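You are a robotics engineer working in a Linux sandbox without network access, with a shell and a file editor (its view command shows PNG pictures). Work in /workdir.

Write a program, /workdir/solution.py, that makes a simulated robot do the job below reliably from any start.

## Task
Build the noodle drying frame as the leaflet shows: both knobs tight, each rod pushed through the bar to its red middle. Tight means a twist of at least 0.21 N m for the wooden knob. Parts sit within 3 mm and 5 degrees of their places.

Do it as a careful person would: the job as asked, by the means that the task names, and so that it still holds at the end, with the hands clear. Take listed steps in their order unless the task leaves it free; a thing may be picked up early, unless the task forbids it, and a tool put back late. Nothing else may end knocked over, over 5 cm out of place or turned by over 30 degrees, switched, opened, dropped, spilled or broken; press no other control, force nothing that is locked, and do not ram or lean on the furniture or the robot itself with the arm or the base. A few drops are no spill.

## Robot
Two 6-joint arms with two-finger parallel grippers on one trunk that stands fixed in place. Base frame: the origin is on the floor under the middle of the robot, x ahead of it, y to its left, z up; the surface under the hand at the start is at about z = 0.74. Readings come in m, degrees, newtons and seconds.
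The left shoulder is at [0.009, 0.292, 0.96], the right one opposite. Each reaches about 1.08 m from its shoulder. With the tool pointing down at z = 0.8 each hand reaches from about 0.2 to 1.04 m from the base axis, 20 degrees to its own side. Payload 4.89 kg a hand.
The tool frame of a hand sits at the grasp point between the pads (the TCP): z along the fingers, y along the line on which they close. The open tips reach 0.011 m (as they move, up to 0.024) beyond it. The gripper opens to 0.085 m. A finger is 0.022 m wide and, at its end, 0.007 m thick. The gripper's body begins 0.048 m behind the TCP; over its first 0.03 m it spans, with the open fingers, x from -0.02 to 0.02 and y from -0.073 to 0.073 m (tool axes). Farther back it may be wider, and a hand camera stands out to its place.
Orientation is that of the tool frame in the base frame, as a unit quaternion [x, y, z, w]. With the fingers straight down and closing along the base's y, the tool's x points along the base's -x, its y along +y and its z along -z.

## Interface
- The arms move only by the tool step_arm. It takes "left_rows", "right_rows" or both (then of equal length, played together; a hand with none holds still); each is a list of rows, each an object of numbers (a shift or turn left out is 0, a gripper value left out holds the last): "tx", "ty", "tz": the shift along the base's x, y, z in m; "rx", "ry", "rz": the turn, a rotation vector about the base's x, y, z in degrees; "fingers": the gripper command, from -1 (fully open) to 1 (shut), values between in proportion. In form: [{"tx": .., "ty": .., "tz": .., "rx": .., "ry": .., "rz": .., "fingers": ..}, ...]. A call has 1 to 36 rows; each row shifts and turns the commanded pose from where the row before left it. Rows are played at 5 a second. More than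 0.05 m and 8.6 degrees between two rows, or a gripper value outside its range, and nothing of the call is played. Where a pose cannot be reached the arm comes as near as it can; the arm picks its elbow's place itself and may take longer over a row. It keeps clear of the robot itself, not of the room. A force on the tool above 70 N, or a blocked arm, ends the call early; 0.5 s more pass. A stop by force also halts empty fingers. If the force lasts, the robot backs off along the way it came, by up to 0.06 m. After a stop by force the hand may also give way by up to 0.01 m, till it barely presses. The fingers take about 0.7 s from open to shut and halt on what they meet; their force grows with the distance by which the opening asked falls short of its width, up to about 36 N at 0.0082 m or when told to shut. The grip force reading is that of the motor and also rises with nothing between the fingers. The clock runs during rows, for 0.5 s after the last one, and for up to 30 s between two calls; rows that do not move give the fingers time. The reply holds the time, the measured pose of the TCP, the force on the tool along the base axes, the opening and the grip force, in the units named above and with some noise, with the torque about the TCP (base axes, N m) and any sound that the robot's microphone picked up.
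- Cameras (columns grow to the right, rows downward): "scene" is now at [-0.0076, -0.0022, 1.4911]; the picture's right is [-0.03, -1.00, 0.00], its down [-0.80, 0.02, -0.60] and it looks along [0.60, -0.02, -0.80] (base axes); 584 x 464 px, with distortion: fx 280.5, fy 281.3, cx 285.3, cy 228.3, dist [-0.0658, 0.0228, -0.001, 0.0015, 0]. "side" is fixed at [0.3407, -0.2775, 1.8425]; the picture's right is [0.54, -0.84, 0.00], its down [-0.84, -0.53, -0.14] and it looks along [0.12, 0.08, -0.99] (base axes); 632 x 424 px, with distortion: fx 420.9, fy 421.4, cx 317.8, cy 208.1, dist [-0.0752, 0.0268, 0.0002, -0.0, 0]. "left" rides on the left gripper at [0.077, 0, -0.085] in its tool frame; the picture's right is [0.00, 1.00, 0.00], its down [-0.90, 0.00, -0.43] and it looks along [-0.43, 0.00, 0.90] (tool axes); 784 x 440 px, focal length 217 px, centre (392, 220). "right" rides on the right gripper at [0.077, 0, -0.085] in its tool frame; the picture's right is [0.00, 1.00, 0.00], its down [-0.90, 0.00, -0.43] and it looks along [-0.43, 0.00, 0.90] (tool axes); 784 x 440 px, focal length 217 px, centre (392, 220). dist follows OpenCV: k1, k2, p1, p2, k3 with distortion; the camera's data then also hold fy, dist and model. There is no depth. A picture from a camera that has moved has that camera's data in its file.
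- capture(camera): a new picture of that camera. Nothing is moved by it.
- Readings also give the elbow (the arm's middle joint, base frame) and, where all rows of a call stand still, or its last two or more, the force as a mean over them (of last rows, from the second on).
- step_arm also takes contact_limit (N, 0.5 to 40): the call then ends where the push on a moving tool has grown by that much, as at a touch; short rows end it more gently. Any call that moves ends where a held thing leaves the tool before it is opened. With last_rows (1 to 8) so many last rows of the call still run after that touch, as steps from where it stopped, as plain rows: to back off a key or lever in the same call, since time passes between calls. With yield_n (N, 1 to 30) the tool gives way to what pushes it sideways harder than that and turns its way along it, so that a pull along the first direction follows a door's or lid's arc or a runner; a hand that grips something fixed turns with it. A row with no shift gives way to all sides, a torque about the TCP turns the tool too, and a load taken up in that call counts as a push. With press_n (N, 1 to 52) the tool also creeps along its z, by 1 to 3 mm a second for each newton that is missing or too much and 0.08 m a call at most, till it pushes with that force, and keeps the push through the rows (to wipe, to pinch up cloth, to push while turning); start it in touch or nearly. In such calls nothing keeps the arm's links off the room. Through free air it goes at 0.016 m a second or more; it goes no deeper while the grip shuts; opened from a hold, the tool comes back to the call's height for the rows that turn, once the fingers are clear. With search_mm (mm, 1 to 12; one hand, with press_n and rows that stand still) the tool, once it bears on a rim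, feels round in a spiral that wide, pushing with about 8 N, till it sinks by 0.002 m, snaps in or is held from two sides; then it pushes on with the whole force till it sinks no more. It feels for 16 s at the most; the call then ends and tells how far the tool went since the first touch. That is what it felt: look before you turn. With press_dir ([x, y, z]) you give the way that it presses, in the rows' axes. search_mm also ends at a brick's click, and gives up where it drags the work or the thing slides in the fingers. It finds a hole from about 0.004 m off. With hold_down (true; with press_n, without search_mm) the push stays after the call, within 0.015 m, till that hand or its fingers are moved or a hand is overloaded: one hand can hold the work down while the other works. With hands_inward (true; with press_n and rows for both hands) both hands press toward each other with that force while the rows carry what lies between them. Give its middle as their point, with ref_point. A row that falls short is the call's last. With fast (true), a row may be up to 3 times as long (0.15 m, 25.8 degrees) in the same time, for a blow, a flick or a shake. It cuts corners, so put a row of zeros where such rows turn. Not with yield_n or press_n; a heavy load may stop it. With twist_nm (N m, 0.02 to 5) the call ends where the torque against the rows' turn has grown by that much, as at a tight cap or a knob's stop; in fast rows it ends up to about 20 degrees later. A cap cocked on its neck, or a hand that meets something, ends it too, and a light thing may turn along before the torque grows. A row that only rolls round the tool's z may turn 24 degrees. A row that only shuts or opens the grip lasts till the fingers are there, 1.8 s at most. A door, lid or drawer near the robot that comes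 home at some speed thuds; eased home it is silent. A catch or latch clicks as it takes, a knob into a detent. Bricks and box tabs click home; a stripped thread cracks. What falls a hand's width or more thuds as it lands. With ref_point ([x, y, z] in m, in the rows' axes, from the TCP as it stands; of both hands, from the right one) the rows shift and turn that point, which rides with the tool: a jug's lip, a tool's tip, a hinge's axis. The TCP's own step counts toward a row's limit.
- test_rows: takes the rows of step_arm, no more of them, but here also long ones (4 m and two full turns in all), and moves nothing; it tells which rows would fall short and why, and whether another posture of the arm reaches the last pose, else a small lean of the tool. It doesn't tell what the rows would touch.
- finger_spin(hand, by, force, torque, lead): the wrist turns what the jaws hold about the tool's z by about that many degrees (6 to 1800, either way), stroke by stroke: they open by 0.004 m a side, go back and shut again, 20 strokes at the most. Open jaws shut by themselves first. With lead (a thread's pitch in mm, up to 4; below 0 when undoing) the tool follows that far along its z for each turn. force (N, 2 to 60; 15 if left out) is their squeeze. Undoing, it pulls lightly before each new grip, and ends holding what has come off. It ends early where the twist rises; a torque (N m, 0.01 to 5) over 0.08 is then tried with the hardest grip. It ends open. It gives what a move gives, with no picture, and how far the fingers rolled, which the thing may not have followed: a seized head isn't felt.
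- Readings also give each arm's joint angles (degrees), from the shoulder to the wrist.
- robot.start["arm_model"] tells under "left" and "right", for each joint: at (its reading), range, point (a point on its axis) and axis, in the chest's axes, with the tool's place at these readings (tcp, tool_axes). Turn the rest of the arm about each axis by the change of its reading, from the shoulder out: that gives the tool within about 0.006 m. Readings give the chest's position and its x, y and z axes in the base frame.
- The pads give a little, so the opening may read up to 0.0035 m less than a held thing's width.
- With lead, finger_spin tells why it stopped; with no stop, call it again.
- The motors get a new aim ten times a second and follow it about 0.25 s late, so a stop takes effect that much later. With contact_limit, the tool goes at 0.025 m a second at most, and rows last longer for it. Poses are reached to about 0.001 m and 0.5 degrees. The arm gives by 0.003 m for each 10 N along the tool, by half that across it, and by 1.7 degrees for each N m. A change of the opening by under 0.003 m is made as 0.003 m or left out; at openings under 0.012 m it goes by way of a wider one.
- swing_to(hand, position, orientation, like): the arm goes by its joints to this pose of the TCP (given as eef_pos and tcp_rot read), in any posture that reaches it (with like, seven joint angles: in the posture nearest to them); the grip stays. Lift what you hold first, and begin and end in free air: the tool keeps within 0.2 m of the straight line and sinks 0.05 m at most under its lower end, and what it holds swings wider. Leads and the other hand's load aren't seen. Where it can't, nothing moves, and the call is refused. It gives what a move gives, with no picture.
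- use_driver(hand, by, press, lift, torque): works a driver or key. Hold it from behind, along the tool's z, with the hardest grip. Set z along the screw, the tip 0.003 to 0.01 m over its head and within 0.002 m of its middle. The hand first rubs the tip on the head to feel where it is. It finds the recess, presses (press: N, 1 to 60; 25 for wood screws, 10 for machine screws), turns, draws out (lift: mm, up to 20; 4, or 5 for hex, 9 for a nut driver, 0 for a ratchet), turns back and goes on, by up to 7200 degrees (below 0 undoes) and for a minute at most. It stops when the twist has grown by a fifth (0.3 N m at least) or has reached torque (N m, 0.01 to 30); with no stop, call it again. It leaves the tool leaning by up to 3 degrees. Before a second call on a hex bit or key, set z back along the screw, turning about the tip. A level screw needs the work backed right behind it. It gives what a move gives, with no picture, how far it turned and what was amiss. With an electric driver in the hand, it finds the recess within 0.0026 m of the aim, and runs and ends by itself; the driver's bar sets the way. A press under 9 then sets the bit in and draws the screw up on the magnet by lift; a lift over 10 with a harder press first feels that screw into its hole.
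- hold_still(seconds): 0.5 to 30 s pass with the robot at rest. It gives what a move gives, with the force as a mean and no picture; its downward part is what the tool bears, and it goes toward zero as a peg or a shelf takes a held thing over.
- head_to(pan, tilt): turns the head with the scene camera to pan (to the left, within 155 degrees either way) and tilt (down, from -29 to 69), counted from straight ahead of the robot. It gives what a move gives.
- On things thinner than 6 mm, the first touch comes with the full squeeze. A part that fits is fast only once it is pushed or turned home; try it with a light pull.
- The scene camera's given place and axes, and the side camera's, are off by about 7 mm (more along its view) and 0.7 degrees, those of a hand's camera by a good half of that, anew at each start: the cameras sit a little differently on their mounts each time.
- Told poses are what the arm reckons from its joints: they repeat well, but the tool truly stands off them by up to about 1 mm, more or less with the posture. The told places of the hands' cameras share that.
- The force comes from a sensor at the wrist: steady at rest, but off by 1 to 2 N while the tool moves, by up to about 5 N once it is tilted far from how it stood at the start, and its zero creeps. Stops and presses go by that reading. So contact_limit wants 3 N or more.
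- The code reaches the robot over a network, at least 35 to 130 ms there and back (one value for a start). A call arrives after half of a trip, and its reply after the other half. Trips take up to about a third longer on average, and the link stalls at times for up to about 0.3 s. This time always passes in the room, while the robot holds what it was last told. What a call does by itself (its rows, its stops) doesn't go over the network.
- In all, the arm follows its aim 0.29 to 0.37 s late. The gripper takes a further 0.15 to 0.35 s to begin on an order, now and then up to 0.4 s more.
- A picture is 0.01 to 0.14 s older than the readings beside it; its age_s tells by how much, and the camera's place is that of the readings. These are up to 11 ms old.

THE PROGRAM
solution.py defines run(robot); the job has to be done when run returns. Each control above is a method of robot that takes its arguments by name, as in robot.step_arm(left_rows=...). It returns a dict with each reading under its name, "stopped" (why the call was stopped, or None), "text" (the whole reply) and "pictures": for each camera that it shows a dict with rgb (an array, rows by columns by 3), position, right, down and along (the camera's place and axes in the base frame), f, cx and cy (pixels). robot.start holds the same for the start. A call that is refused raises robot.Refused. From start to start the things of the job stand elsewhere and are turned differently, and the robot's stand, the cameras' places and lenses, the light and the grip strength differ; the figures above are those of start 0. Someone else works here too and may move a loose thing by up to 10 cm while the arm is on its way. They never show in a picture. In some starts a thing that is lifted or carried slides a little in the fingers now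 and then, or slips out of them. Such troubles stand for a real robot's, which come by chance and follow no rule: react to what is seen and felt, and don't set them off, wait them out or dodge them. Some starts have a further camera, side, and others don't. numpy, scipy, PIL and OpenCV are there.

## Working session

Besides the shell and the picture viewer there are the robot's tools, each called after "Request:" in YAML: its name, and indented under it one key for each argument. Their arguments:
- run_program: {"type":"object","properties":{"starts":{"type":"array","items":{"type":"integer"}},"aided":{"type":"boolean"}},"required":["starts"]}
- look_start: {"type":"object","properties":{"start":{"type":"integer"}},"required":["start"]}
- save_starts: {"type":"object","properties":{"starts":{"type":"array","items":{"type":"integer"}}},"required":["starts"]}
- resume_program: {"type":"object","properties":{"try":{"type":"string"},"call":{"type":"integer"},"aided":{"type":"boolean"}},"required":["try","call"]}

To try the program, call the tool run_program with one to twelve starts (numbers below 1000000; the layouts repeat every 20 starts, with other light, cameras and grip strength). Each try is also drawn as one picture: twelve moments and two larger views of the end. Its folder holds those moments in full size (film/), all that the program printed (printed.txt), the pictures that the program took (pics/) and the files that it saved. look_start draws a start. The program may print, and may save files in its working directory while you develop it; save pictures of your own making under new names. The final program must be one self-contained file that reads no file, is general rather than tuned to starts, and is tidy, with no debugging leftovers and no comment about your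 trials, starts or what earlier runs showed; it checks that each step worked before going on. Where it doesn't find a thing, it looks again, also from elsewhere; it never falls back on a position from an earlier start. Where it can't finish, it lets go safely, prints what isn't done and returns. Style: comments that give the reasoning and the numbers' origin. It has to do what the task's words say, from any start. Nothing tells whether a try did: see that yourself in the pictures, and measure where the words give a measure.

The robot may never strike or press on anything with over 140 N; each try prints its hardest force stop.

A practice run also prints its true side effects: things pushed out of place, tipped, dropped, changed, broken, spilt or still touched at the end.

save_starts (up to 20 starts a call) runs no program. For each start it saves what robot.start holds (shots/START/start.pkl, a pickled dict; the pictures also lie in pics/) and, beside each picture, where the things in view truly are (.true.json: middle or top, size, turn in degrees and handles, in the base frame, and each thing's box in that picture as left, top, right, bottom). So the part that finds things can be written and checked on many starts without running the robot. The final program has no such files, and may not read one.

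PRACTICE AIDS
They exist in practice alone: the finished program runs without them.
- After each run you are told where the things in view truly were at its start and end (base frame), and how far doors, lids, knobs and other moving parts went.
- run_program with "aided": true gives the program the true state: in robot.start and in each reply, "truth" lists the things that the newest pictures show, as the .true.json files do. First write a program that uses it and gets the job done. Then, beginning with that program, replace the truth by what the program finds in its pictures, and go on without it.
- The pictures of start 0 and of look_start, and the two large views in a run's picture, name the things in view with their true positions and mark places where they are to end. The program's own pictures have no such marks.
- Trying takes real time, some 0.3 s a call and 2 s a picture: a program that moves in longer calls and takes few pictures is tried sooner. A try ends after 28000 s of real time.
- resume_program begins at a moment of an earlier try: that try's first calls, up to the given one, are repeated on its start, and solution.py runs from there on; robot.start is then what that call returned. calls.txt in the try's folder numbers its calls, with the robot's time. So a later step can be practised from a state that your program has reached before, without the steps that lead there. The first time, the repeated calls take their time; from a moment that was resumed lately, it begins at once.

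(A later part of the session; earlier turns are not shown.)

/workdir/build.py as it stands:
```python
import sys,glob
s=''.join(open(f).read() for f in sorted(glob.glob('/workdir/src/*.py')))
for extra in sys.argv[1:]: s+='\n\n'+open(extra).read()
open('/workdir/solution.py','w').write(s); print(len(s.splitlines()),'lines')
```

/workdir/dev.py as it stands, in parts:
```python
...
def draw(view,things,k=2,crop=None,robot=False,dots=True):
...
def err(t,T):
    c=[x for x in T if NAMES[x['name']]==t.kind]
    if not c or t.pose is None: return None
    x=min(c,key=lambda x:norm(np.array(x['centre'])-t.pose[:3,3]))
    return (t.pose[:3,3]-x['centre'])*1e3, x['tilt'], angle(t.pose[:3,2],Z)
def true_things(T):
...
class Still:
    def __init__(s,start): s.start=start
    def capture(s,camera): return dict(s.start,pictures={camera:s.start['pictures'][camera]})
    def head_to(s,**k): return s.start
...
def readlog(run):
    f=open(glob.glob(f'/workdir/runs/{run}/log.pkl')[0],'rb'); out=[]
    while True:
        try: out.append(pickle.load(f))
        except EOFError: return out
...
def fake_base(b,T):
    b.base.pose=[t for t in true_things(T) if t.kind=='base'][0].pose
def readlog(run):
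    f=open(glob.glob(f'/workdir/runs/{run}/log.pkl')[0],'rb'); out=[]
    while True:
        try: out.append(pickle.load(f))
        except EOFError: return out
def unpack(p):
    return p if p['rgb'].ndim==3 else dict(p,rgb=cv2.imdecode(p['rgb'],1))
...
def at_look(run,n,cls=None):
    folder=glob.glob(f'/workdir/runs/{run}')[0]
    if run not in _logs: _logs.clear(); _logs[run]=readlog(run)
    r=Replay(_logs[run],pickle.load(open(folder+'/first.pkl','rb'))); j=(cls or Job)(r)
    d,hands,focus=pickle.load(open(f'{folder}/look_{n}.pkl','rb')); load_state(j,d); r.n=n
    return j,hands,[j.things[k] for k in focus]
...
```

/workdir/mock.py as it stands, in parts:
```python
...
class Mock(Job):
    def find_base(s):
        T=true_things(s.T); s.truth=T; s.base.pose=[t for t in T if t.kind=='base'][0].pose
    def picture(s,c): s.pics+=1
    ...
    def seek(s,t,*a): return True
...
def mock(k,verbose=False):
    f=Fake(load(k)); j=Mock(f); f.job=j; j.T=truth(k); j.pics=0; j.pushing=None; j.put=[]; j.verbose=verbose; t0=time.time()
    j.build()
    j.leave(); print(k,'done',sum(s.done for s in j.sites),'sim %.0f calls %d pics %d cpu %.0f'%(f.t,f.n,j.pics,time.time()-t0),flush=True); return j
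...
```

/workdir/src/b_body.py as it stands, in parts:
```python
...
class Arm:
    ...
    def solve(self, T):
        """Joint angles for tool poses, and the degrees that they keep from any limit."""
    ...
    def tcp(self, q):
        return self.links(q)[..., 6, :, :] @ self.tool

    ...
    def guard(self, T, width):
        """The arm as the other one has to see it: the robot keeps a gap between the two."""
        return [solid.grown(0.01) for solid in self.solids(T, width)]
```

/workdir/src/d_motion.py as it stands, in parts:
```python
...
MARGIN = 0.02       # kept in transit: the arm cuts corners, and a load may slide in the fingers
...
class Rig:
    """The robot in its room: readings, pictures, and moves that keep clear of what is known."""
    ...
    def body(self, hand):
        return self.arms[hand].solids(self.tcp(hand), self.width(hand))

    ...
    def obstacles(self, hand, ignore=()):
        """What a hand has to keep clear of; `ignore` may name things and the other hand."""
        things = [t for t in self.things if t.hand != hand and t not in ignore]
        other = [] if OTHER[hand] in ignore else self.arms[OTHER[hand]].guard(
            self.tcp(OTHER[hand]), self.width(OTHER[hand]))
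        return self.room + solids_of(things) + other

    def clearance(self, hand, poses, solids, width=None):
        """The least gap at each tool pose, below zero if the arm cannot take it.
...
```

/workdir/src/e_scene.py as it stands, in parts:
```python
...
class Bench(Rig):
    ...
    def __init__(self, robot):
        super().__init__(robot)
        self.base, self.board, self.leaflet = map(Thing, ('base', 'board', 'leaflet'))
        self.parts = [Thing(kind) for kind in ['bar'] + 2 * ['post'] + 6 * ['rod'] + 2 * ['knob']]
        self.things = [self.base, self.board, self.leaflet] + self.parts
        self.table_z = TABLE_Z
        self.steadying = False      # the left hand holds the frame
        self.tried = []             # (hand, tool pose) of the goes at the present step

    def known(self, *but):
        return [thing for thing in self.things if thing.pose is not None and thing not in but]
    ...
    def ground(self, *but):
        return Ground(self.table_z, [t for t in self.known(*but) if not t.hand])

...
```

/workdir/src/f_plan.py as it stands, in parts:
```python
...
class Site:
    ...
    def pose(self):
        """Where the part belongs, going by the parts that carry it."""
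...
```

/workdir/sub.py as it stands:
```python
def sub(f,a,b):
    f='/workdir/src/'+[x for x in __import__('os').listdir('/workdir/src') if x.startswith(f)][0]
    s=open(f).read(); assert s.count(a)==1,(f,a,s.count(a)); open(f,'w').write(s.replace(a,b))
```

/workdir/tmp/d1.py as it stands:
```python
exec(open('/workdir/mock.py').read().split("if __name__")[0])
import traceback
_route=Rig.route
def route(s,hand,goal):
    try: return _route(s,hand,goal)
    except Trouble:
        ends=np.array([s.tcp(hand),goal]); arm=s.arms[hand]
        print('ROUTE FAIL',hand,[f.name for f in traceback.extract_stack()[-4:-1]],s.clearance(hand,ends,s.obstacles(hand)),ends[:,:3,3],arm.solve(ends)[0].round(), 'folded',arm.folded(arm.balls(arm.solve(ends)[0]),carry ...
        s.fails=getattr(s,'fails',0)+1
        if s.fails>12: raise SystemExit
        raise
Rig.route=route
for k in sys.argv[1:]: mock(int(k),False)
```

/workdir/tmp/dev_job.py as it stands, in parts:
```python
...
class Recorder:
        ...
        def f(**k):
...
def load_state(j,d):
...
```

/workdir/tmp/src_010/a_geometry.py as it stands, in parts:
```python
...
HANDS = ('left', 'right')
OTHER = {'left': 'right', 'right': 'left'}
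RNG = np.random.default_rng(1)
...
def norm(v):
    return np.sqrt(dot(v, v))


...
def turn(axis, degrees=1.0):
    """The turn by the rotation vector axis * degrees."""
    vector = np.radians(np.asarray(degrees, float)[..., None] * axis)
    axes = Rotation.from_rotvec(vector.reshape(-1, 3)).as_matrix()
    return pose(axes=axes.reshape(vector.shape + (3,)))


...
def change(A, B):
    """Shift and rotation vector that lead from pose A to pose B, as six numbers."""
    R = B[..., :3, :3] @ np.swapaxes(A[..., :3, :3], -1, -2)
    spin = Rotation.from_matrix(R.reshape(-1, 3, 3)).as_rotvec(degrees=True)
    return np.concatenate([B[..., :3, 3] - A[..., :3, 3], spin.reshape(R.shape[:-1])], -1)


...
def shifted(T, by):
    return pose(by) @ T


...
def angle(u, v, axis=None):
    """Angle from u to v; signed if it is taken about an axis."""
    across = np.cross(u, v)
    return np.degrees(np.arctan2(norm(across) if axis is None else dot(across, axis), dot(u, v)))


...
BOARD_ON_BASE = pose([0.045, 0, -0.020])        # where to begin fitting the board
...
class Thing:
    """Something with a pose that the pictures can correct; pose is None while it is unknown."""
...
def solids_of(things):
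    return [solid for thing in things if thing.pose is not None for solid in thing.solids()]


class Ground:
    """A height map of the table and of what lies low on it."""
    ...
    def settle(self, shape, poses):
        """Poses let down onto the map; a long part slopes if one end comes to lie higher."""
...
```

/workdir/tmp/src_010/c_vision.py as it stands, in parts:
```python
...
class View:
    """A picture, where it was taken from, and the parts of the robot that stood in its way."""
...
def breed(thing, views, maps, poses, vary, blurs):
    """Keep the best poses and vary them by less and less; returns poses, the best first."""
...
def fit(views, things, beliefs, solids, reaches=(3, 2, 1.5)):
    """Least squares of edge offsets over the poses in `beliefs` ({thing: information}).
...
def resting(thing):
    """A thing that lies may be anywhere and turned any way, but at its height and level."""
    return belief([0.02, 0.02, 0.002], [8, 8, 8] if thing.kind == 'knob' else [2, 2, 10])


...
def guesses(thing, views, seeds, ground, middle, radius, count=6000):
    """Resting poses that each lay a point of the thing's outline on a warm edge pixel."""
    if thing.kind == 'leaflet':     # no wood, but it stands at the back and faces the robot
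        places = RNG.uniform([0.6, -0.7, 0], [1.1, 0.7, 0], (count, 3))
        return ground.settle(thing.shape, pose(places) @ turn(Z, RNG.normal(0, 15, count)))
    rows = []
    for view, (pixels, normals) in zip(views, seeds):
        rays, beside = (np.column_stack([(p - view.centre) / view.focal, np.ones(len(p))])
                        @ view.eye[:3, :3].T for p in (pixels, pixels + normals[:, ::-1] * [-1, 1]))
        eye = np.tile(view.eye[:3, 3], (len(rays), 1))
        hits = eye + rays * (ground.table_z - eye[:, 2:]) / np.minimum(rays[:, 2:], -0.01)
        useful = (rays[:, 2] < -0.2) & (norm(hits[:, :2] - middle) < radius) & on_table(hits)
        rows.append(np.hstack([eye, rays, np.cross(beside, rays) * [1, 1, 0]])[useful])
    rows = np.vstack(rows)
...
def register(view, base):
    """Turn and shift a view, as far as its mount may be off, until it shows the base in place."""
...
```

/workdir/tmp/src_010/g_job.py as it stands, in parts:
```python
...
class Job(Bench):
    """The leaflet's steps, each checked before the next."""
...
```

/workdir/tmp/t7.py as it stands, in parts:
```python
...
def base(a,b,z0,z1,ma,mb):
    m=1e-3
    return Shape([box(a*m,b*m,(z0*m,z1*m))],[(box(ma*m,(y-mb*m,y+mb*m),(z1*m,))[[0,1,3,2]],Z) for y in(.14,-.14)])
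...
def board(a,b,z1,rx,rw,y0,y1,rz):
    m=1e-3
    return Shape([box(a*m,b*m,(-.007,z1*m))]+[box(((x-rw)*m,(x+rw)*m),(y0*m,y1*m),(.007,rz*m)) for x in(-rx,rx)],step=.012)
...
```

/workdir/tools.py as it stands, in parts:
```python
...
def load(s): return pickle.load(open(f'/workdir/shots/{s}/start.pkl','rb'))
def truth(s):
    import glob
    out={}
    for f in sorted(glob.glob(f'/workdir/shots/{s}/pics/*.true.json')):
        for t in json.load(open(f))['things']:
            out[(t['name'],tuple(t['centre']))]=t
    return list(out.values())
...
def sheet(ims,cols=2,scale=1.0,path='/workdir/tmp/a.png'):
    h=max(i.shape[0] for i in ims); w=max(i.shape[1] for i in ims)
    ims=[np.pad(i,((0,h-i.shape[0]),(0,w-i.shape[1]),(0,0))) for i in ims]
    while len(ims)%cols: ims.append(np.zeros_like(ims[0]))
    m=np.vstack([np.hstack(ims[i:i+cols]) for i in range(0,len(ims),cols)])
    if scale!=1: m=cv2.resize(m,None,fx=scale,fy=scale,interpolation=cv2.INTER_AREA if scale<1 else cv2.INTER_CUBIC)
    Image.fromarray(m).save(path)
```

View /workdir/tmp/a.png

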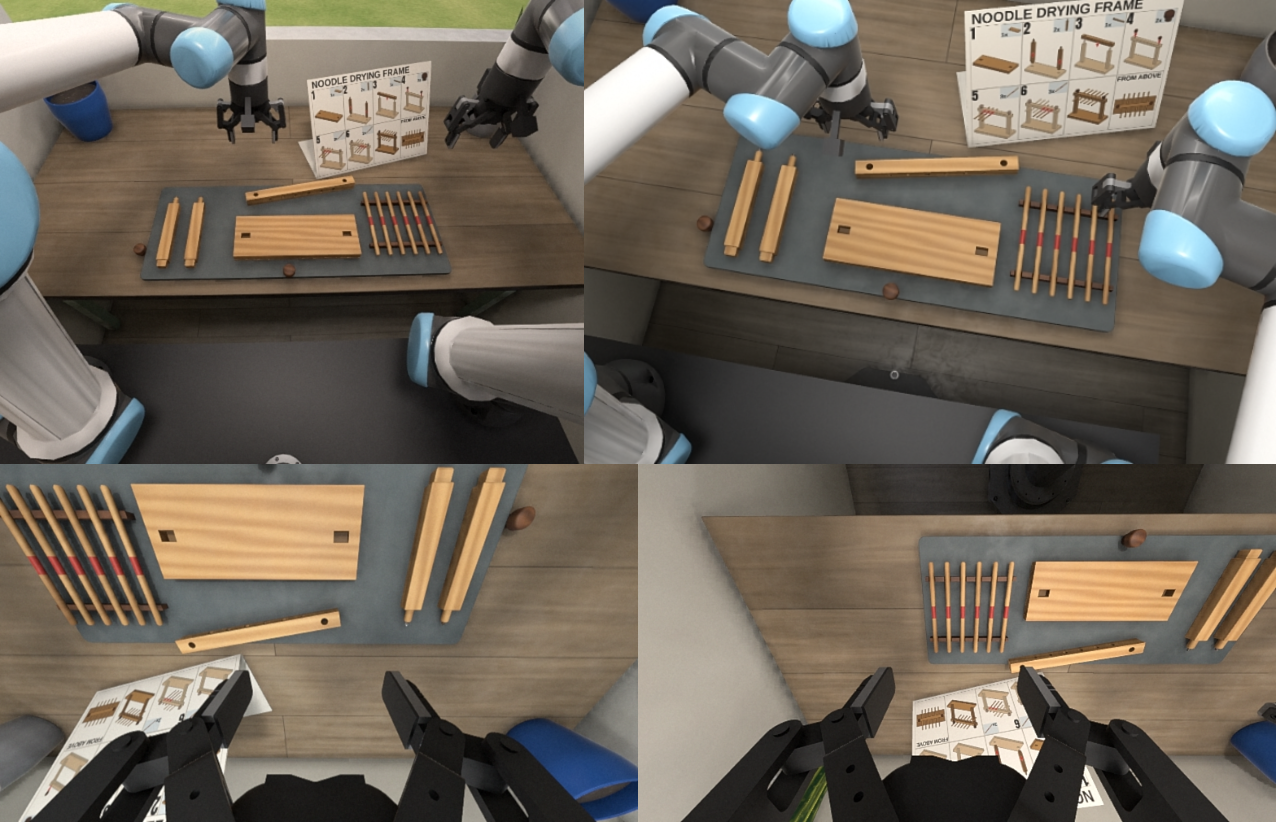

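```bash
cd /workdir && cat > tmp/t20.py <<'EOF'
exec(open('/workdir/dev.py').read())
for k in map(int,sys.argv[1:]):
    st=load(k); j=Job(Still(st)); T=truth(k); fake_base(j,T)
    j.board.pose=j.base.pose@BOARD_ON_BASE
    v=j.picture('scene'); register(v,j.base); out=[]
    for _ in range(3):
        ok=j.seek(j.leaflet,[v],Ground(.74,[])); L=j.leaflet
        e=err(L,T) if ok else None
        out.append(f'{ok} m{L.match:.2f} n{L.shown} '+(str(e[0].round()) if e else str((L.pose[:3,3]).round(3))+'%.0f'%angle(X,L.pose[:3,0],Z) if ok else '')); L.pose=None
    print(k,out,flush=True)
EOF
(python3 tmp/t20.py 0 1 2 3 4 5 6 7 8 9 > tmp/m1.txt & python3 tmp/t20.py 10 11 12 13 14 15 16 17 18 19 > tmp/m2.txt; wait; cat tmp/m1.txt tmp/m2.txt); cat tools.py
```

```text
0 ['True m1.00 n95 [-0. -2. -1.]', 'True m1.00 n95 [-0. -2. -1.]', 'True m1.00 n95 [-0. -2. -1.]']
1 ['True m0.98 n83 [ 1. -2. -1.]', 'True m0.98 n83 [ 1. -2. -1.]', 'True m0.98 n83 [ 1. -2. -1.]']
2 ['True m0.97 n85 [ 3. -4. -1.]', 'True m0.97 n85 [ 3. -4. -1.]', 'True m0.97 n85 [ 3. -4. -1.]']
3 ['True m1.00 n72 [ 3. -4. -1.]', 'True m1.00 n72 [ 3. -4. -1.]', 'True m1.00 n72 [ 3. -4. -1.]']
4 ['False m0.66 n65 ', 'False m0.40 n70 ', 'False m0.68 n64 ']
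5 ['True m1.00 n69 [ 0.  1. -1.]', 'True m1.00 n69 [ 0.  1. -1.]', 'True m1.00 n69 [ 0.  1. -1.]']
6 ['True m1.00 n109 [ 0.844 -0.307  0.872]16', 'True m1.00 n109 [ 0.844 -0.307  0.872]16', 'True m0.99 n109 [ 0.844 -0.307  0.872]16']
7 ['False m0.54 n110 ', 'False m0.50 n92 ', 'False m0.30 n74 ']
8 ['True m1.00 n82 [-1. -0. -1.]', 'True m1.00 n82 [-1. -1. -1.]', 'True m1.00 n82 [-1. -1. -1.]']
9 ['True m0.94 n68 [ 0. -1. -1.]', 'True m0.94 n68 [-0. -1. -1.]', 'True m0.94 n68 [ 0. -1. -1.]']
10 ['True m1.00 n98 [ 1.  1. -1.]', 'True m0.92 n99 [ 1.  1. -1.]', 'True m0.92 n99 [ 1.  1. -1.]']
11 ['True m1.00 n107 [ 1.  0. -0.]', 'True m1.00 n107 [ 1.  0. -0.]', 'True m0.74 n107 [-4. -0. -0.]']
12 ['True m1.00 n73 [-0. -1. -1.]', 'True m1.00 n73 [-0. -1. -1.]', 'True m1.00 n73 [-0. -1. -1.]']
13 ['True m0.99 n81 [-3. -1. -1.]', 'True m0.99 n81 [-3. -1. -1.]', 'True m0.99 n81 [-3. -1. -1.]']
14 ['False m0.35 n71 ', 'True m1.00 n105 [-0.  1. -1.]', 'False m0.35 n71 ']
15 ['False m0.41 n97 ', 'False m0.45 n107 ', 'False m0.46 n107 ']
16 ['False m0.53 n78 ', 'False m0.53 n78 ', 'False m0.51 n77 ']
17 ['True m1.00 n72 [ 1. -2. -1.]', 'True m1.00 n72 [ 1. -2. -1.]', 'True m1.00 n72 [ 1. -2. -1.]']
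18 ['True m0.89 n93 [ 3.  2. -1.]', 'True m0.89 n93 [ 3.  2. -1.]', 'True m0.99 n94 [ 3.  1. -1.]']
19 ['True m0.98 n66 [-1.  1. -1.]', 'True m0.98 n66 [-1.  1. -1.]', 'True m0.98 n66 [-1.  1. -1.]']
import pickle, json, numpy as np, cv2
from PIL import Image
def load(s): return pickle.load(open(f'/workdir/shots/{s}/start.pkl','rb'))
def truth(s):
    import glob
    out={}
    for f in sorted(glob.glob(f'/workdir/shots/{s}/pics/*.true.json')):
        for t in json.load(open(f))['things']:
            out[(t['name'],tuple(t['centre']))]=t
    return list(out.values())
import glob
def snaps(run):
    return [pickle.load(open(f,'rb')) for f in sorted(glob.glob(f'/workdir/runs/{run}*/snap_*.pkl'))]
def sheet(ims,cols=2,scale=1.0,path='/workdir/tmp/a.png'):
    h=max(i.shape[0] for i in ims); w=max(i.shape[1] for i in ims)
    ims=[np.pad(i,((0,h-i.shape[0]),(0,w-i.shape[1]),(0,0))) for i in ims]
    while len(ims)%cols: ims.append(np.zeros_like(ims[0]))
    m=np.vstack([np.hstack(ims[i:i+cols]) for i in range(0,len(ims),cols)])
    if scale!=1: m=cv2.resize(m,None,fx=scale,fy=scale,interpolation=cv2.INTER_AREA if scale<1 else cv2.INTER_CUBIC)
    Image.fromarray(m).save(path)
```

```bash
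cd /workdir && grep -h "leaflet" runs/010*/printed.txt runs/009*/printed.txt; cat > tmp/t21.py <<'EOF'
exec(open('/workdir/dev.py').read())
ims=[]
for k in map(int,sys.argv[1:]):
    st=load(k); j=Job(Still(st)); T=truth(k); fake_base(j,T)
    j.board.pose=j.base.pose@BOARD_ON_BASE
    v=j.picture('scene'); register(v,j.base); L=j.leaflet; L.pose=[t for t in true_things(T) if t.kind=='leaflet'][0].pose
    fit([v],[L],{L:resting(L)},L.solids); print(k,L.match,L.shown,angle(X,L.pose[:3,0],Z),L.pose[:3,3])
    ims.append(draw(v,[j.base,L],k=2,robot=True,crop=(L.pose[:3,3],600,400)))
sheet(ims,2)
EOF
python3 tmp/t21.py 4 7 15 16
```

```text
   leaflet 0.96 95 
   leaflet 1.00 95 err [ 2.2 -1.3 -2.2] tilt 0/0.2
   leaflet 1.00 120 
   leaflet 0.99 95 
   leaflet 1.00 120 
   leaflet 1.00 95 
   leaflet 1.00 95 
   leaflet 1.00 95 
4 0.9551852646694389 93 -13.398393569706661 [ 0.8997 -0.2186  0.8725]
7 0.9977114642107928 108 -15.72403474795655 [ 0.9193 -0.1784  0.8731]
15 0.9763379143279733 103 -16.509258333073987 [ 0.8368 -0.1877  0.8726]
16 0.9779670493116657 103 -11.929363436248027 [ 0.8715 -0.1332  0.8728]
```

View /workdir/tmp/a.png

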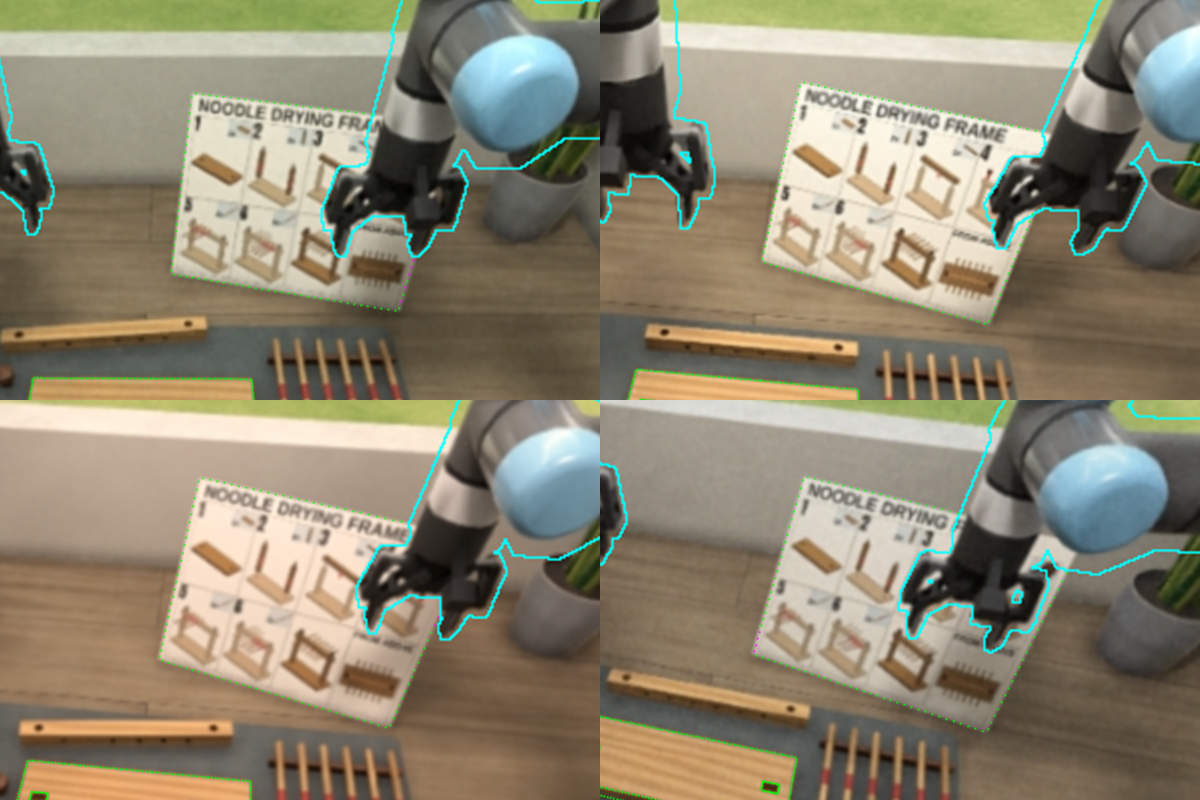

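```bash
cd /workdir && cat > tmp/e8.py <<'EOF'
from sub import sub
sub('c', '''    tried = []
    for T in breed(thing, views, maps, poses, vary, (7, 5, 4, 3, 2, 1.5)):
''', '''    # The leaflet's print is so dense that any outline would fit it if the edges were blurred.
    blurs, tried = (3, 3, 2, 2, 1.5) if thing.kind == 'leaflet' else (7, 5, 4, 3, 2, 1.5), []
    for T in breed(thing, views, maps, poses, vary, blurs):
''')
sub('c', '''        places = RNG.uniform([0.6, -0.7, 0], [1.1, 0.7, 0], (count, 3))
        return ground.settle(thing.shape, pose(places) @ turn(Z, RNG.normal(0, 15, count)))
''', '''        places = RNG.uniform([0.65, -0.6, 0], [1.1, 0.6, 0], (4 * count, 3))
        return ground.settle(thing.shape, pose(places) @ turn(Z, RNG.normal(0, 15, 4 * count)))
''')
EOF
PYTHONPATH=/workdir python3 tmp/e8.py; time (python3 tmp/t20.py 0 1 2 3 4 5 6 7 8 9 > tmp/m1.txt & python3 tmp/t20.py 10 11 12 13 14 15 16 17 18 19 > tmp/m2.txt; wait; cat tmp/m1.txt tmp/m2.txt)
```

```text
0 ['True m1.00 n95 [-0. -2. -1.]', 'True m1.00 n95 [-0. -2. -1.]', 'True m1.00 n95 [-0. -2. -1.]']
1 ['True m0.98 n83 [ 1. -3. -1.]', 'True m0.98 n83 [ 1. -3. -1.]', 'True m0.98 n83 [ 1. -3. -1.]']
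2 ['True m0.97 n84 [ 0. -0. -1.]', 'True m0.97 n84 [ 1. -0. -1.]', 'True m0.97 n84 [ 1. -0. -1.]']
3 ['True m1.00 n72 [ 1. -4. -1.]', 'True m1.00 n72 [ 1. -4. -1.]', 'True m0.73 n73 [-7. -0. -1.]']
4 ['True m0.91 n93 [ 4.  2. -1.]', 'True m0.91 n93 [ 4.  2. -1.]', 'False m0.68 n64 ']
5 ['True m1.00 n69 [ 1. -0. -1.]', 'True m1.00 n69 [ 1. -0. -1.]', 'True m1.00 n69 [ 1. -0. -1.]']
6 ['True m0.99 n109 [ 0.843 -0.307  0.872]16', 'True m1.00 n108 [ 0.844 -0.307  0.872]16', 'True m0.99 n109 [ 0.843 -0.307  0.872]16']
7 ['True m1.00 n108 [ 2. -0. -0.]', 'True m1.00 n108 [ 2. -0. -0.]', 'True m1.00 n108 [ 2. -0. -0.]']
8 ['True m1.00 n81 [ 0. -2. -1.]', 'True m0.75 n72 [-8. -2. -0.]', 'True m1.00 n81 [ 0. -2. -1.]']
9 ['True m0.93 n68 [-0.  0. -1.]', 'True m0.94 n68 [-0.  0. -1.]', 'True m0.92 n68 [-0.  0. -1.]']
10 ['True m0.82 n98 [-3.  0. -0.]', 'True m0.82 n99 [-2.  0. -0.]', 'True m0.95 n98 [ 1.  1. -1.]']
11 ['True m1.00 n107 [ 1. -0.  0.]', 'True m1.00 n107 [ 1. -0. -0.]', 'True m1.00 n107 [ 1. -0. -0.]']
12 ['True m1.00 n73 [ 0. -1. -1.]', 'True m1.00 n73 [ 0. -1. -1.]', 'True m1.00 n73 [ 0. -1. -1.]']
13 ['True m0.99 n82 [-3. -0. -1.]', 'True m0.99 n82 [-3. -0. -1.]', 'True m0.99 n82 [-3. -0. -1.]']
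14 ['False m0.35 n71 ', 'False m0.35 n71 ', 'False m0.35 n71 ']
15 ['True m0.98 n103 [-2.  1. -1.]', 'True m0.98 n103 [-2.  1. -1.]', 'True m0.98 n103 [-2.  1. -1.]']
16 ['True m0.96 n103 [-1. -0. -0.]', 'True m0.97 n103 [-1. -0. -0.]', 'True m0.95 n103 [-1. -0. -0.]']
17 ['True m1.00 n71 [ 0. -1. -1.]', 'True m1.00 n71 [ 0. -1. -1.]', 'True m1.00 n71 [ 0. -1. -1.]']
18 ['False m0.57 n93 ', 'False m0.65 n67 ', 'False m0.65 n67 ']
19 ['True m0.98 n66 [-1.  1. -1.]', 'True m0.98 n66 [-1.  1. -1.]', 'True m0.98 n66 [-1.  1. -1.]']
real	0m38.380s
user	1m9.271s
sys	0m4.940s
```

```bash
cd /workdir && cat > tmp/e9.py <<'EOF'
from sub import sub
sub('e', '''        for _ in range(3):
            if self.leaflet.pose is None:
                self.seek(self.leaflet, [overview], Ground(self.table_z, []))
''', '''        for some in ([overview], views, [overview] + views):
            if self.leaflet.pose is None:
                self.seek(self.leaflet, some, Ground(self.table_z, []))
''')
EOF
PYTHONPATH=/workdir python3 tmp/e9.py; cat > tmp/t22.py <<'EOF'
exec(open('/workdir/dev.py').read())
for run in sys.argv[1:]:
    folder='/workdir/runs/'+run; L=readlog(run)
    j=Job(Still(pickle.load(open(folder+'/first.pkl','rb'))))
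    first=min(int(f.split('_')[-1][:-4]) for f in glob.glob(folder+'/cp_*.pkl'))
    load_state(j,pickle.load(open(f'{folder}/cp_{first}.pkl','rb'))); was=j.leaflet.pose; V=[]
    for name,k,r in L[2:first+1]:
        j.state.update(r)
        if name=='capture':
            c=k['camera']; V.append(View(unpack(r['pictures'][c]),c,j.mounts[c],[s for h in HANDS for s in j.body(h)]))
    for p in j.parts: p.pose=None
    register(V[-1],j.base); out=[]
    for some in (V[-1:],V[:-1],V):
        j.leaflet.pose=j.leaflet.last=None; t0=time.time(); ok=j.seek(j.leaflet,some,Ground(j.table_z,[]))
        out.append(f'{len(some)} {ok} m{j.leaflet.match:.2f} n{j.leaflet.shown} {norm(change(was,j.leaflet.pose)[:3])*1e3 if ok else 0:.0f}mm {time.time()-t0:.0f}s')
    print(run,out,flush=True)
EOF
python3 tmp/t22.py 010_start3 010_start102 010_start105 010_start107 010_start108 010_start111
```

```text
010_start3 ['1 True m1.00 n95 1mm 1s', '8 True m0.78 n360 8mm 4s', '9 True m0.82 n455 8mm 5s']
010_start102 ['1 True m0.96 n95 2mm 1s', '8 True m0.73 n361 6mm 4s', '9 False m0.61 n454 0mm 5s']
010_start105 ['1 True m1.00 n95 3mm 1s', '8 True m0.79 n283 6mm 4s', '9 True m0.78 n382 7mm 5s']
010_start107 ['1 True m1.00 n120 1mm 1s', '8 True m0.88 n319 4mm 4s', '9 True m0.83 n439 4mm 5s']
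010_start108 ['1 True m0.99 n95 1mm 1s', '8 False m0.68 n401 0mm 4s', '9 False m0.61 n501 0mm 5s']
010_start111 ['1 True m1.00 n120 1mm 1s', '8 True m0.75 n376 4mm 4s', '9 True m0.74 n498 3mm 5s']
```

```bash
cd /workdir && PYTHONPATH=/workdir python3 - <<'EOF'
from sub import sub
sub('e','for some in ([overview], views, [overview] + views):','for some in ([overview], [overview], views):')
s=open('/workdir/mock.py').read()
s=s.replace("T=true_things(s.T); s.truth=T;","T=true_things(s.T); T+=[Thing('leaflet',pose([.844,-.307,.872])@turn(Z,16))]*(len(T)==13); s.truth=T;")
open('/workdir/mock.py','w').write(s)
EOF
python3 mock.py 6 | grep -v "rod right" | cut -c1-200; python3 build.py tmp/dev_job.py; rm -rf tmp/src_011; cp -r src tmp/src_011; df -h /workdir | tail -1; du -sh runs
```

```text
   post right w32+24 hold [-16.   0.   9.] pick z[-0.5   0.   -0.87] x[-0.9  0.   0.5] place z[ 0.87  0.   -0.5 ] x[-0.5  0.  -0.9] q[ 26.  32. 152. 241. 112.  14.]
   watch left True [0.07 0.15 0.04] off 0.02
   post left w32+24 hold [-16.   0.   9.] pick z[-0.5   0.   -0.87] x[-0.9  0.   0.5] place z[ 0.87  0.   -0.5 ] x[-0.5  0.  -0.9] q[ 42.  31. 139. 223. 125.  24.]
   watch right True [ 0.12 -0.16  0.03] off 0.07
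   bar right w30+24 hold [ 0. 16.  0.] pick z[-0. -0. -1.] x[ 0.2 -1.   0. ] place z[-0.  0. -1.] x[ 0. -1. -0.] q[ 29.   8. 103. 111.  90. -61.]
   watch left True [-0.2   0.12  0.06] off 0.02
   knob right w31+13 hold [ 0. -0. 21.] pick z[-0.  0. -1.] x[ 0.5 -0.9 -0. ] place z[-0.  0. -1.] x[ 0.9 -0.5 -0. ] q[  13.   -5.  111.  106.   90. -137.]
   watch left True [0.03 0.21 0.06] off 0.07
   knob left w31+24 hold [ 0.  0. 24.] pick z[-0.07 -0.06 -1.  ] x[ 0.6  0.8 -0.1] place z[-0. -0. -1.] x[ 1.   0.3 -0. ] q[  25.    3.  103.  106.   90. -140.]
   watch right True [-0.   -0.2   0.03] off 0.07
no clear way for the right arm
6 done 11 sim 981 calls 267 pics 127 cpu 16
2070 lines
/dev/vda        252G  3.1G   79G   4% /
1.6G	runs
```

```bash
cd /workdir && python3 tmp/d1.py 6 | cut -c1-200; python3 mock.py 6 | grep -B3 -A3 "no clear" | cut -c1-200
```

```text
ROUTE FAIL right ['push_rod', 'present', 'travel'] [0.0207 0.0289] [[ 0.4471 -0.2723  0.8421]
 [ 0.2441  0.05    1.0007]] [[ -8.   2. 145. 155.  74.  -6.]
 [ 57.   2. 112. 119.  98.  57.]] folded [0.0753 0.0708]
no clear way for the right arm
6 done 11 sim 981 calls 267 pics 127 cpu 18
   knob left w31+24 hold [ 0.  0. 24.] pick z[-0.07 -0.06 -1.  ] x[ 0.6  0.8 -0.1] place z[-0. -0. -1.] x[ 1.   0.3 -0. ] q[  25.    3.  103.  106.   90. -140.]
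   watch right True [-0.   -0.2   0.03] off 0.07
   rod right w10+13 hold [-16.  -4. -53.] pick z[ 0.17  0.25 -0.95] x[-1.   0.  -0.2] place z[ 0.17  0.   -0.98] x[-1.  -0.  -0.2] q[ 44.  11. 102. 120.  97.  43.]
no clear way for the right arm
   rod right w10+13 hold [-17.   0. -53.] pick z[ 0.17  0.   -0.98] x[-1.   0.  -0.2] place z[ 0.17  0.   -0.98] x[-1.  -0.  -0.2] q[ 40.   7. 107. 121.  96.  40.]
   rod right w10+13 hold [-17.   0. -53.] pick z[ 0.17  0.   -0.98] x[-1.   0.  -0.2] place z[ 0.17  0.   -0.98] x[-1.  -0.  -0.2] q[ 37.   2. 112. 122.  96.  36.]
   rod right w10+13 hold [-17.   0. -53.] pick z[ 0.17  0.   -0.98] x[-1.   0.  -0.2] place z[ 0.17  0.   -0.98] x[-1.  -0.  -0.2] q[ 33.  -2. 116. 123.  95.  32.]
```

```bash
cd /workdir && cat > tmp/d4.py <<'EOF'
exec(open('/workdir/mock.py').read().split("if __name__")[0])
import traceback
_route=Rig.route
def route(s,hand,goal):
    try: return _route(s,hand,goal)
    except Trouble:
        ends=np.array([s.tcp(hand),goal]); arm=s.arms[hand]; S=s.obstacles(hand)
        groups=dict(room=s.room,things=solids_of(t for t in s.things if t.hand!=hand),other=s.arms[OTHER[hand]].guard(s.tcp(OTHER[hand]),.03),none=[])
        for T in ends:
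            for up, back, near in ((0,0,0),(.02,0,0),(0.06, 0, 0), (0.14, 0, 0), (0.28, 0, 0),(0, 0.07, 0), (0.1, 0.1, 0), (0.1, 0, 0.12)):
                N=shifted(T, up * Z - back * T[:3, 2] - near * X); print((up,back,near),N[:3,3],{k:round(s.clearance(hand,N[None],g)[0]*1e3) for k,g in groups.items()},arm.solve(N)[0].round())
        raise SystemExit
Rig.route=route
mock(int(sys.argv[1]))
EOF
python3 tmp/d4.py 6 | cut -c1-200
```

```text
(0, 0, 0) [ 0.4471 -0.2723  0.8421] {'room': 30, 'things': 21, 'other': 30, 'none': 30} [ -8.   2. 145. 155.  74.  -6.]
(0.02, 0, 0) [ 0.4471 -0.2723  0.8621] {'room': 30, 'things': 21, 'other': 30, 'none': 30} [ -8.  -2. 143. 150.  74.  -6.]
(0.06, 0, 0) [ 0.4471 -0.2723  0.9021] {'room': 30, 'things': 7, 'other': 30, 'none': 30} [ -8.  -8. 140. 140.  74.  -6.]
(0.14, 0, 0) [ 0.4471 -0.2723  0.9821] {'room': 30, 'things': 20, 'other': 30, 'none': 30} [ -8. -17. 132. 124.  74.  -6.]
(0.28, 0, 0) [ 0.4471 -0.2723  1.1221] {'room': 30, 'things': 30, 'other': 30, 'none': 30} [ -8. -22. 115. 100.  74.  -6.]
(0, 0.07, 0) [ 0.4349 -0.2902  0.9087] {'room': 30, 'things': 24, 'other': 30, 'none': 30} [-12. -12. 142. 137.  73.  -9.]
(0.1, 0.1, 0) [ 0.4297 -0.2978  1.0372] {'room': 30, 'things': 30, 'other': 30, 'none': 30} [-13. -24. 128. 110.  73. -11.]
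(0.1, 0, 0.12) [ 0.3271 -0.2723  0.9421] {'room': 2, 'things': 30, 'other': 30, 'none': 30} [-13. -39. 148. 116.  73. -11.]
(0, 0, 0) [0.2441 0.05   1.0007] {'room': 30, 'things': 30, 'other': 29, 'none': 30} [ 57.   2. 112. 119.  98.  57.]
(0.02, 0, 0) [0.2441 0.05   1.0207] {'room': 30, 'things': 30, 'other': 25, 'none': 30} [ 57.   1. 110. 116.  98.  57.]
(0.06, 0, 0) [0.2441 0.05   1.0607] {'room': 30, 'things': 30, 'other': 30, 'none': 30} [ 57.  -1. 105. 110.  98.  57.]
(0.14, 0, 0) [0.2441 0.05   1.1407] {'room': 30, 'things': 30, 'other': 30, 'none': 30} [57. -3. 95. 98. 98. 57.]
(0.28, 0, 0) [0.2441 0.05   1.2807] {'room': 30, 'things': 30, 'other': 30, 'none': 30} [57.  0. 71. 77. 98. 57.]
(0, 0.07, 0) [0.2319 0.05   1.0696] {'room': 30, 'things': 30, 'other': 30, 'none': 30} [ 59.  -2. 104. 108.  99.  58.]
(0.1, 0.1, 0) [0.2267 0.05   1.1992] {'room': 30, 'things': 30, 'other': 30, 'none': 30} [59. -3. 86. 89. 99. 59.]
(0.1, 0, 0.12) [0.1241 0.05   1.1007] {'room': 2, 'things': 30, 'other': 30, 'none': 30} [ 71.  -5. 102. 101.  99.  71.]
```

```bash
cd /workdir && cat > tmp/d4.py <<'EOF'
exec(open('/workdir/mock.py').read().split("if __name__")[0])
import traceback
_route=Rig.route
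def route(s,hand,goal):
    try: return _route(s,hand,goal)
    except Trouble:
        ends=np.array([s.tcp(hand),goal]); arm=s.arms[hand]; S=s.obstacles(hand)
        groups=dict(room=s.room,things=solids_of(t for t in s.things if t.hand!=hand),other=s.arms[OTHER[hand]].guard(s.tcp(OTHER[hand]),.03),none=[])
        O=((0,0,0),(0.06, 0, 0), (0.14, 0, 0), (0.28, 0, 0),(0, 0.07, 0), (0.1, 0.1, 0))
        N=np.array([shifted(T, up * Z - back * T[:3, 2] - near * X) for T in ends for up,back,near in O]); q=arm.solve(N)[0]
        for a in range(12): print(a,[round(s.clearance(hand,arm.tcp(np.linspace(q[a],q[b],40)),S).min()*1e3) for b in range(12)])
        run=arm.tcp(np.linspace(q[0],q[4],10)); print({k:(s.clearance(hand,run,g)*1e3).round() for k,g in groups.items()})
        run=arm.tcp(np.linspace(q[3],q[8],10)); print({k:(s.clearance(hand,run,g)*1e3).round() for k,g in groups.items()})
        raise SystemExit
Rig.route=route
mock(int(sys.argv[1]))
EOF
python3 tmp/d4.py 6 | cut -c1-400
```

```text
0 [21, 7, 7, 9, 17, 14, -40, -43, -42, -26, -42, -39]
1 [7, 7, 7, 7, 7, 7, -11, -13, -14, -14, -14, -14]
2 [7, 7, 20, 20, 18, 20, -10, -13, -12, -10, -14, -11]
3 [9, 7, 20, 30, 23, 30, -9, 30, 30, 30, 30, 30]
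4 [17, 7, 18, 23, 24, 24, -11, -13, -14, -13, -13, -13]
5 [14, 7, 20, 30, 24, 30, -14, -8, 12, 30, -6, 24]
6 [-40, -11, -10, -9, -11, -14, 29, 24, 23, 21, 26, 23]
7 [-43, -13, -13, 30, -13, -8, 24, 30, 30, 30, 30, 30]
8 [-42, -14, -12, 30, -14, 12, 23, 30, 30, 30, 30, 30]
9 [-26, -14, -10, 30, -13, 30, 21, 30, 30, 30, 30, 30]
10 [-42, -14, -14, 30, -13, -6, 26, 30, 30, 30, 30, 30]
11 [-39, -14, -11, 30, -13, 24, 23, 30, 30, 30, 30, 30]
{'room': array([30., 30., 30., 30., 30., 30., 30., 30., 30., 30.]), 'things': array([21., 23., 25., 21., 17., 17., 19., 21., 23., 24.]), 'other': array([30., 30., 30., 30., 30., 30., 30., 30., 30., 30.]), 'none': array([30., 30., 30., 30., 30., 30., 30., 30., 30., 30.])}
{'room': array([30., 30., 30., 30., 30., 30., 30., 30., 30., 30.]), 'things': array([30., 30., 30., 30., 30., 30., 30., 30., 30., 30.]), 'other': array([30., 30., 30., 30., 30., 30., 30., 30., 30., 30.]), 'none': array([30., 30., 30., 30., 30., 30., 30., 30., 30., 30.])}
```

```bash
cd /workdir && PYTHONPATH=/workdir python3 - <<'EOF'
from sub import sub
sub('d','''        efforts = [(0, MARGIN), (50, MARGIN), (120, MARGIN * 0.6), (200, MARGIN * 0.4)]
        for more, margin in efforts if at_ends[1] > 0 else ():
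''','''        efforts = itertools.product(MARGIN * np.array([1, 0.7, 0.4]), (0, 40, 100))
        for margin, more in efforts if at_ends[1] > 0 else ():
''')
sub('d','''            for _ in range(150):
''','''            for _ in range(200):
''')
EOF
(python3 tmp/d1.py 6 7 8 9 0 1 2 3 4 5 > tmp/m1.txt & python3 tmp/d1.py 10 11 12 13 14 15 16 17 18 19 > tmp/m2.txt; wait; cat tmp/m1.txt tmp/m2.txt | uniq | cut -c1-200)
```

```text
6 done 11 sim 956 calls 257 pics 124 cpu 18
7 done 11 sim 1018 calls 284 pics 136 cpu 25
   watch right True [ 0.13 -0.2   0.12] off 0.12
8 done 11 sim 1020 calls 285 pics 138 cpu 26
   watch right False [-0.1  -0.04  0.37] off 0.28
9 done 11 sim 937 calls 254 pics 124 cpu 28
0 done 11 sim 962 calls 259 pics 124 cpu 28
1 done 11 sim 935 calls 254 pics 124 cpu 22
2 done 11 sim 966 calls 258 pics 124 cpu 27
3 done 11 sim 923 calls 251 pics 124 cpu 20
4 done 11 sim 927 calls 255 pics 124 cpu 20
5 done 11 sim 1015 calls 284 pics 136 cpu 27
10 done 11 sim 931 calls 254 pics 124 cpu 21
11 done 11 sim 1022 calls 284 pics 136 cpu 27
   watch right True [-0.09 -0.21  0.1 ] off 0.10
12 done 11 sim 947 calls 254 pics 124 cpu 26
13 done 11 sim 944 calls 257 pics 124 cpu 23
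14 done 11 sim 935 calls 252 pics 124 cpu 21
15 done 11 sim 938 calls 256 pics 124 cpu 22
16 done 11 sim 932 calls 251 pics 124 cpu 35
17 done 11 sim 973 calls 268 pics 132 cpu 23
18 done 11 sim 933 calls 255 pics 124 cpu 25
19 done 11 sim 943 calls 254 pics 124 cpu 24
```

```bash
cd /workdir && python3 build.py tmp/dev_job.py; rm -rf tmp/src_011; cp -r src tmp/src_011
```

```text
2070 lines
```

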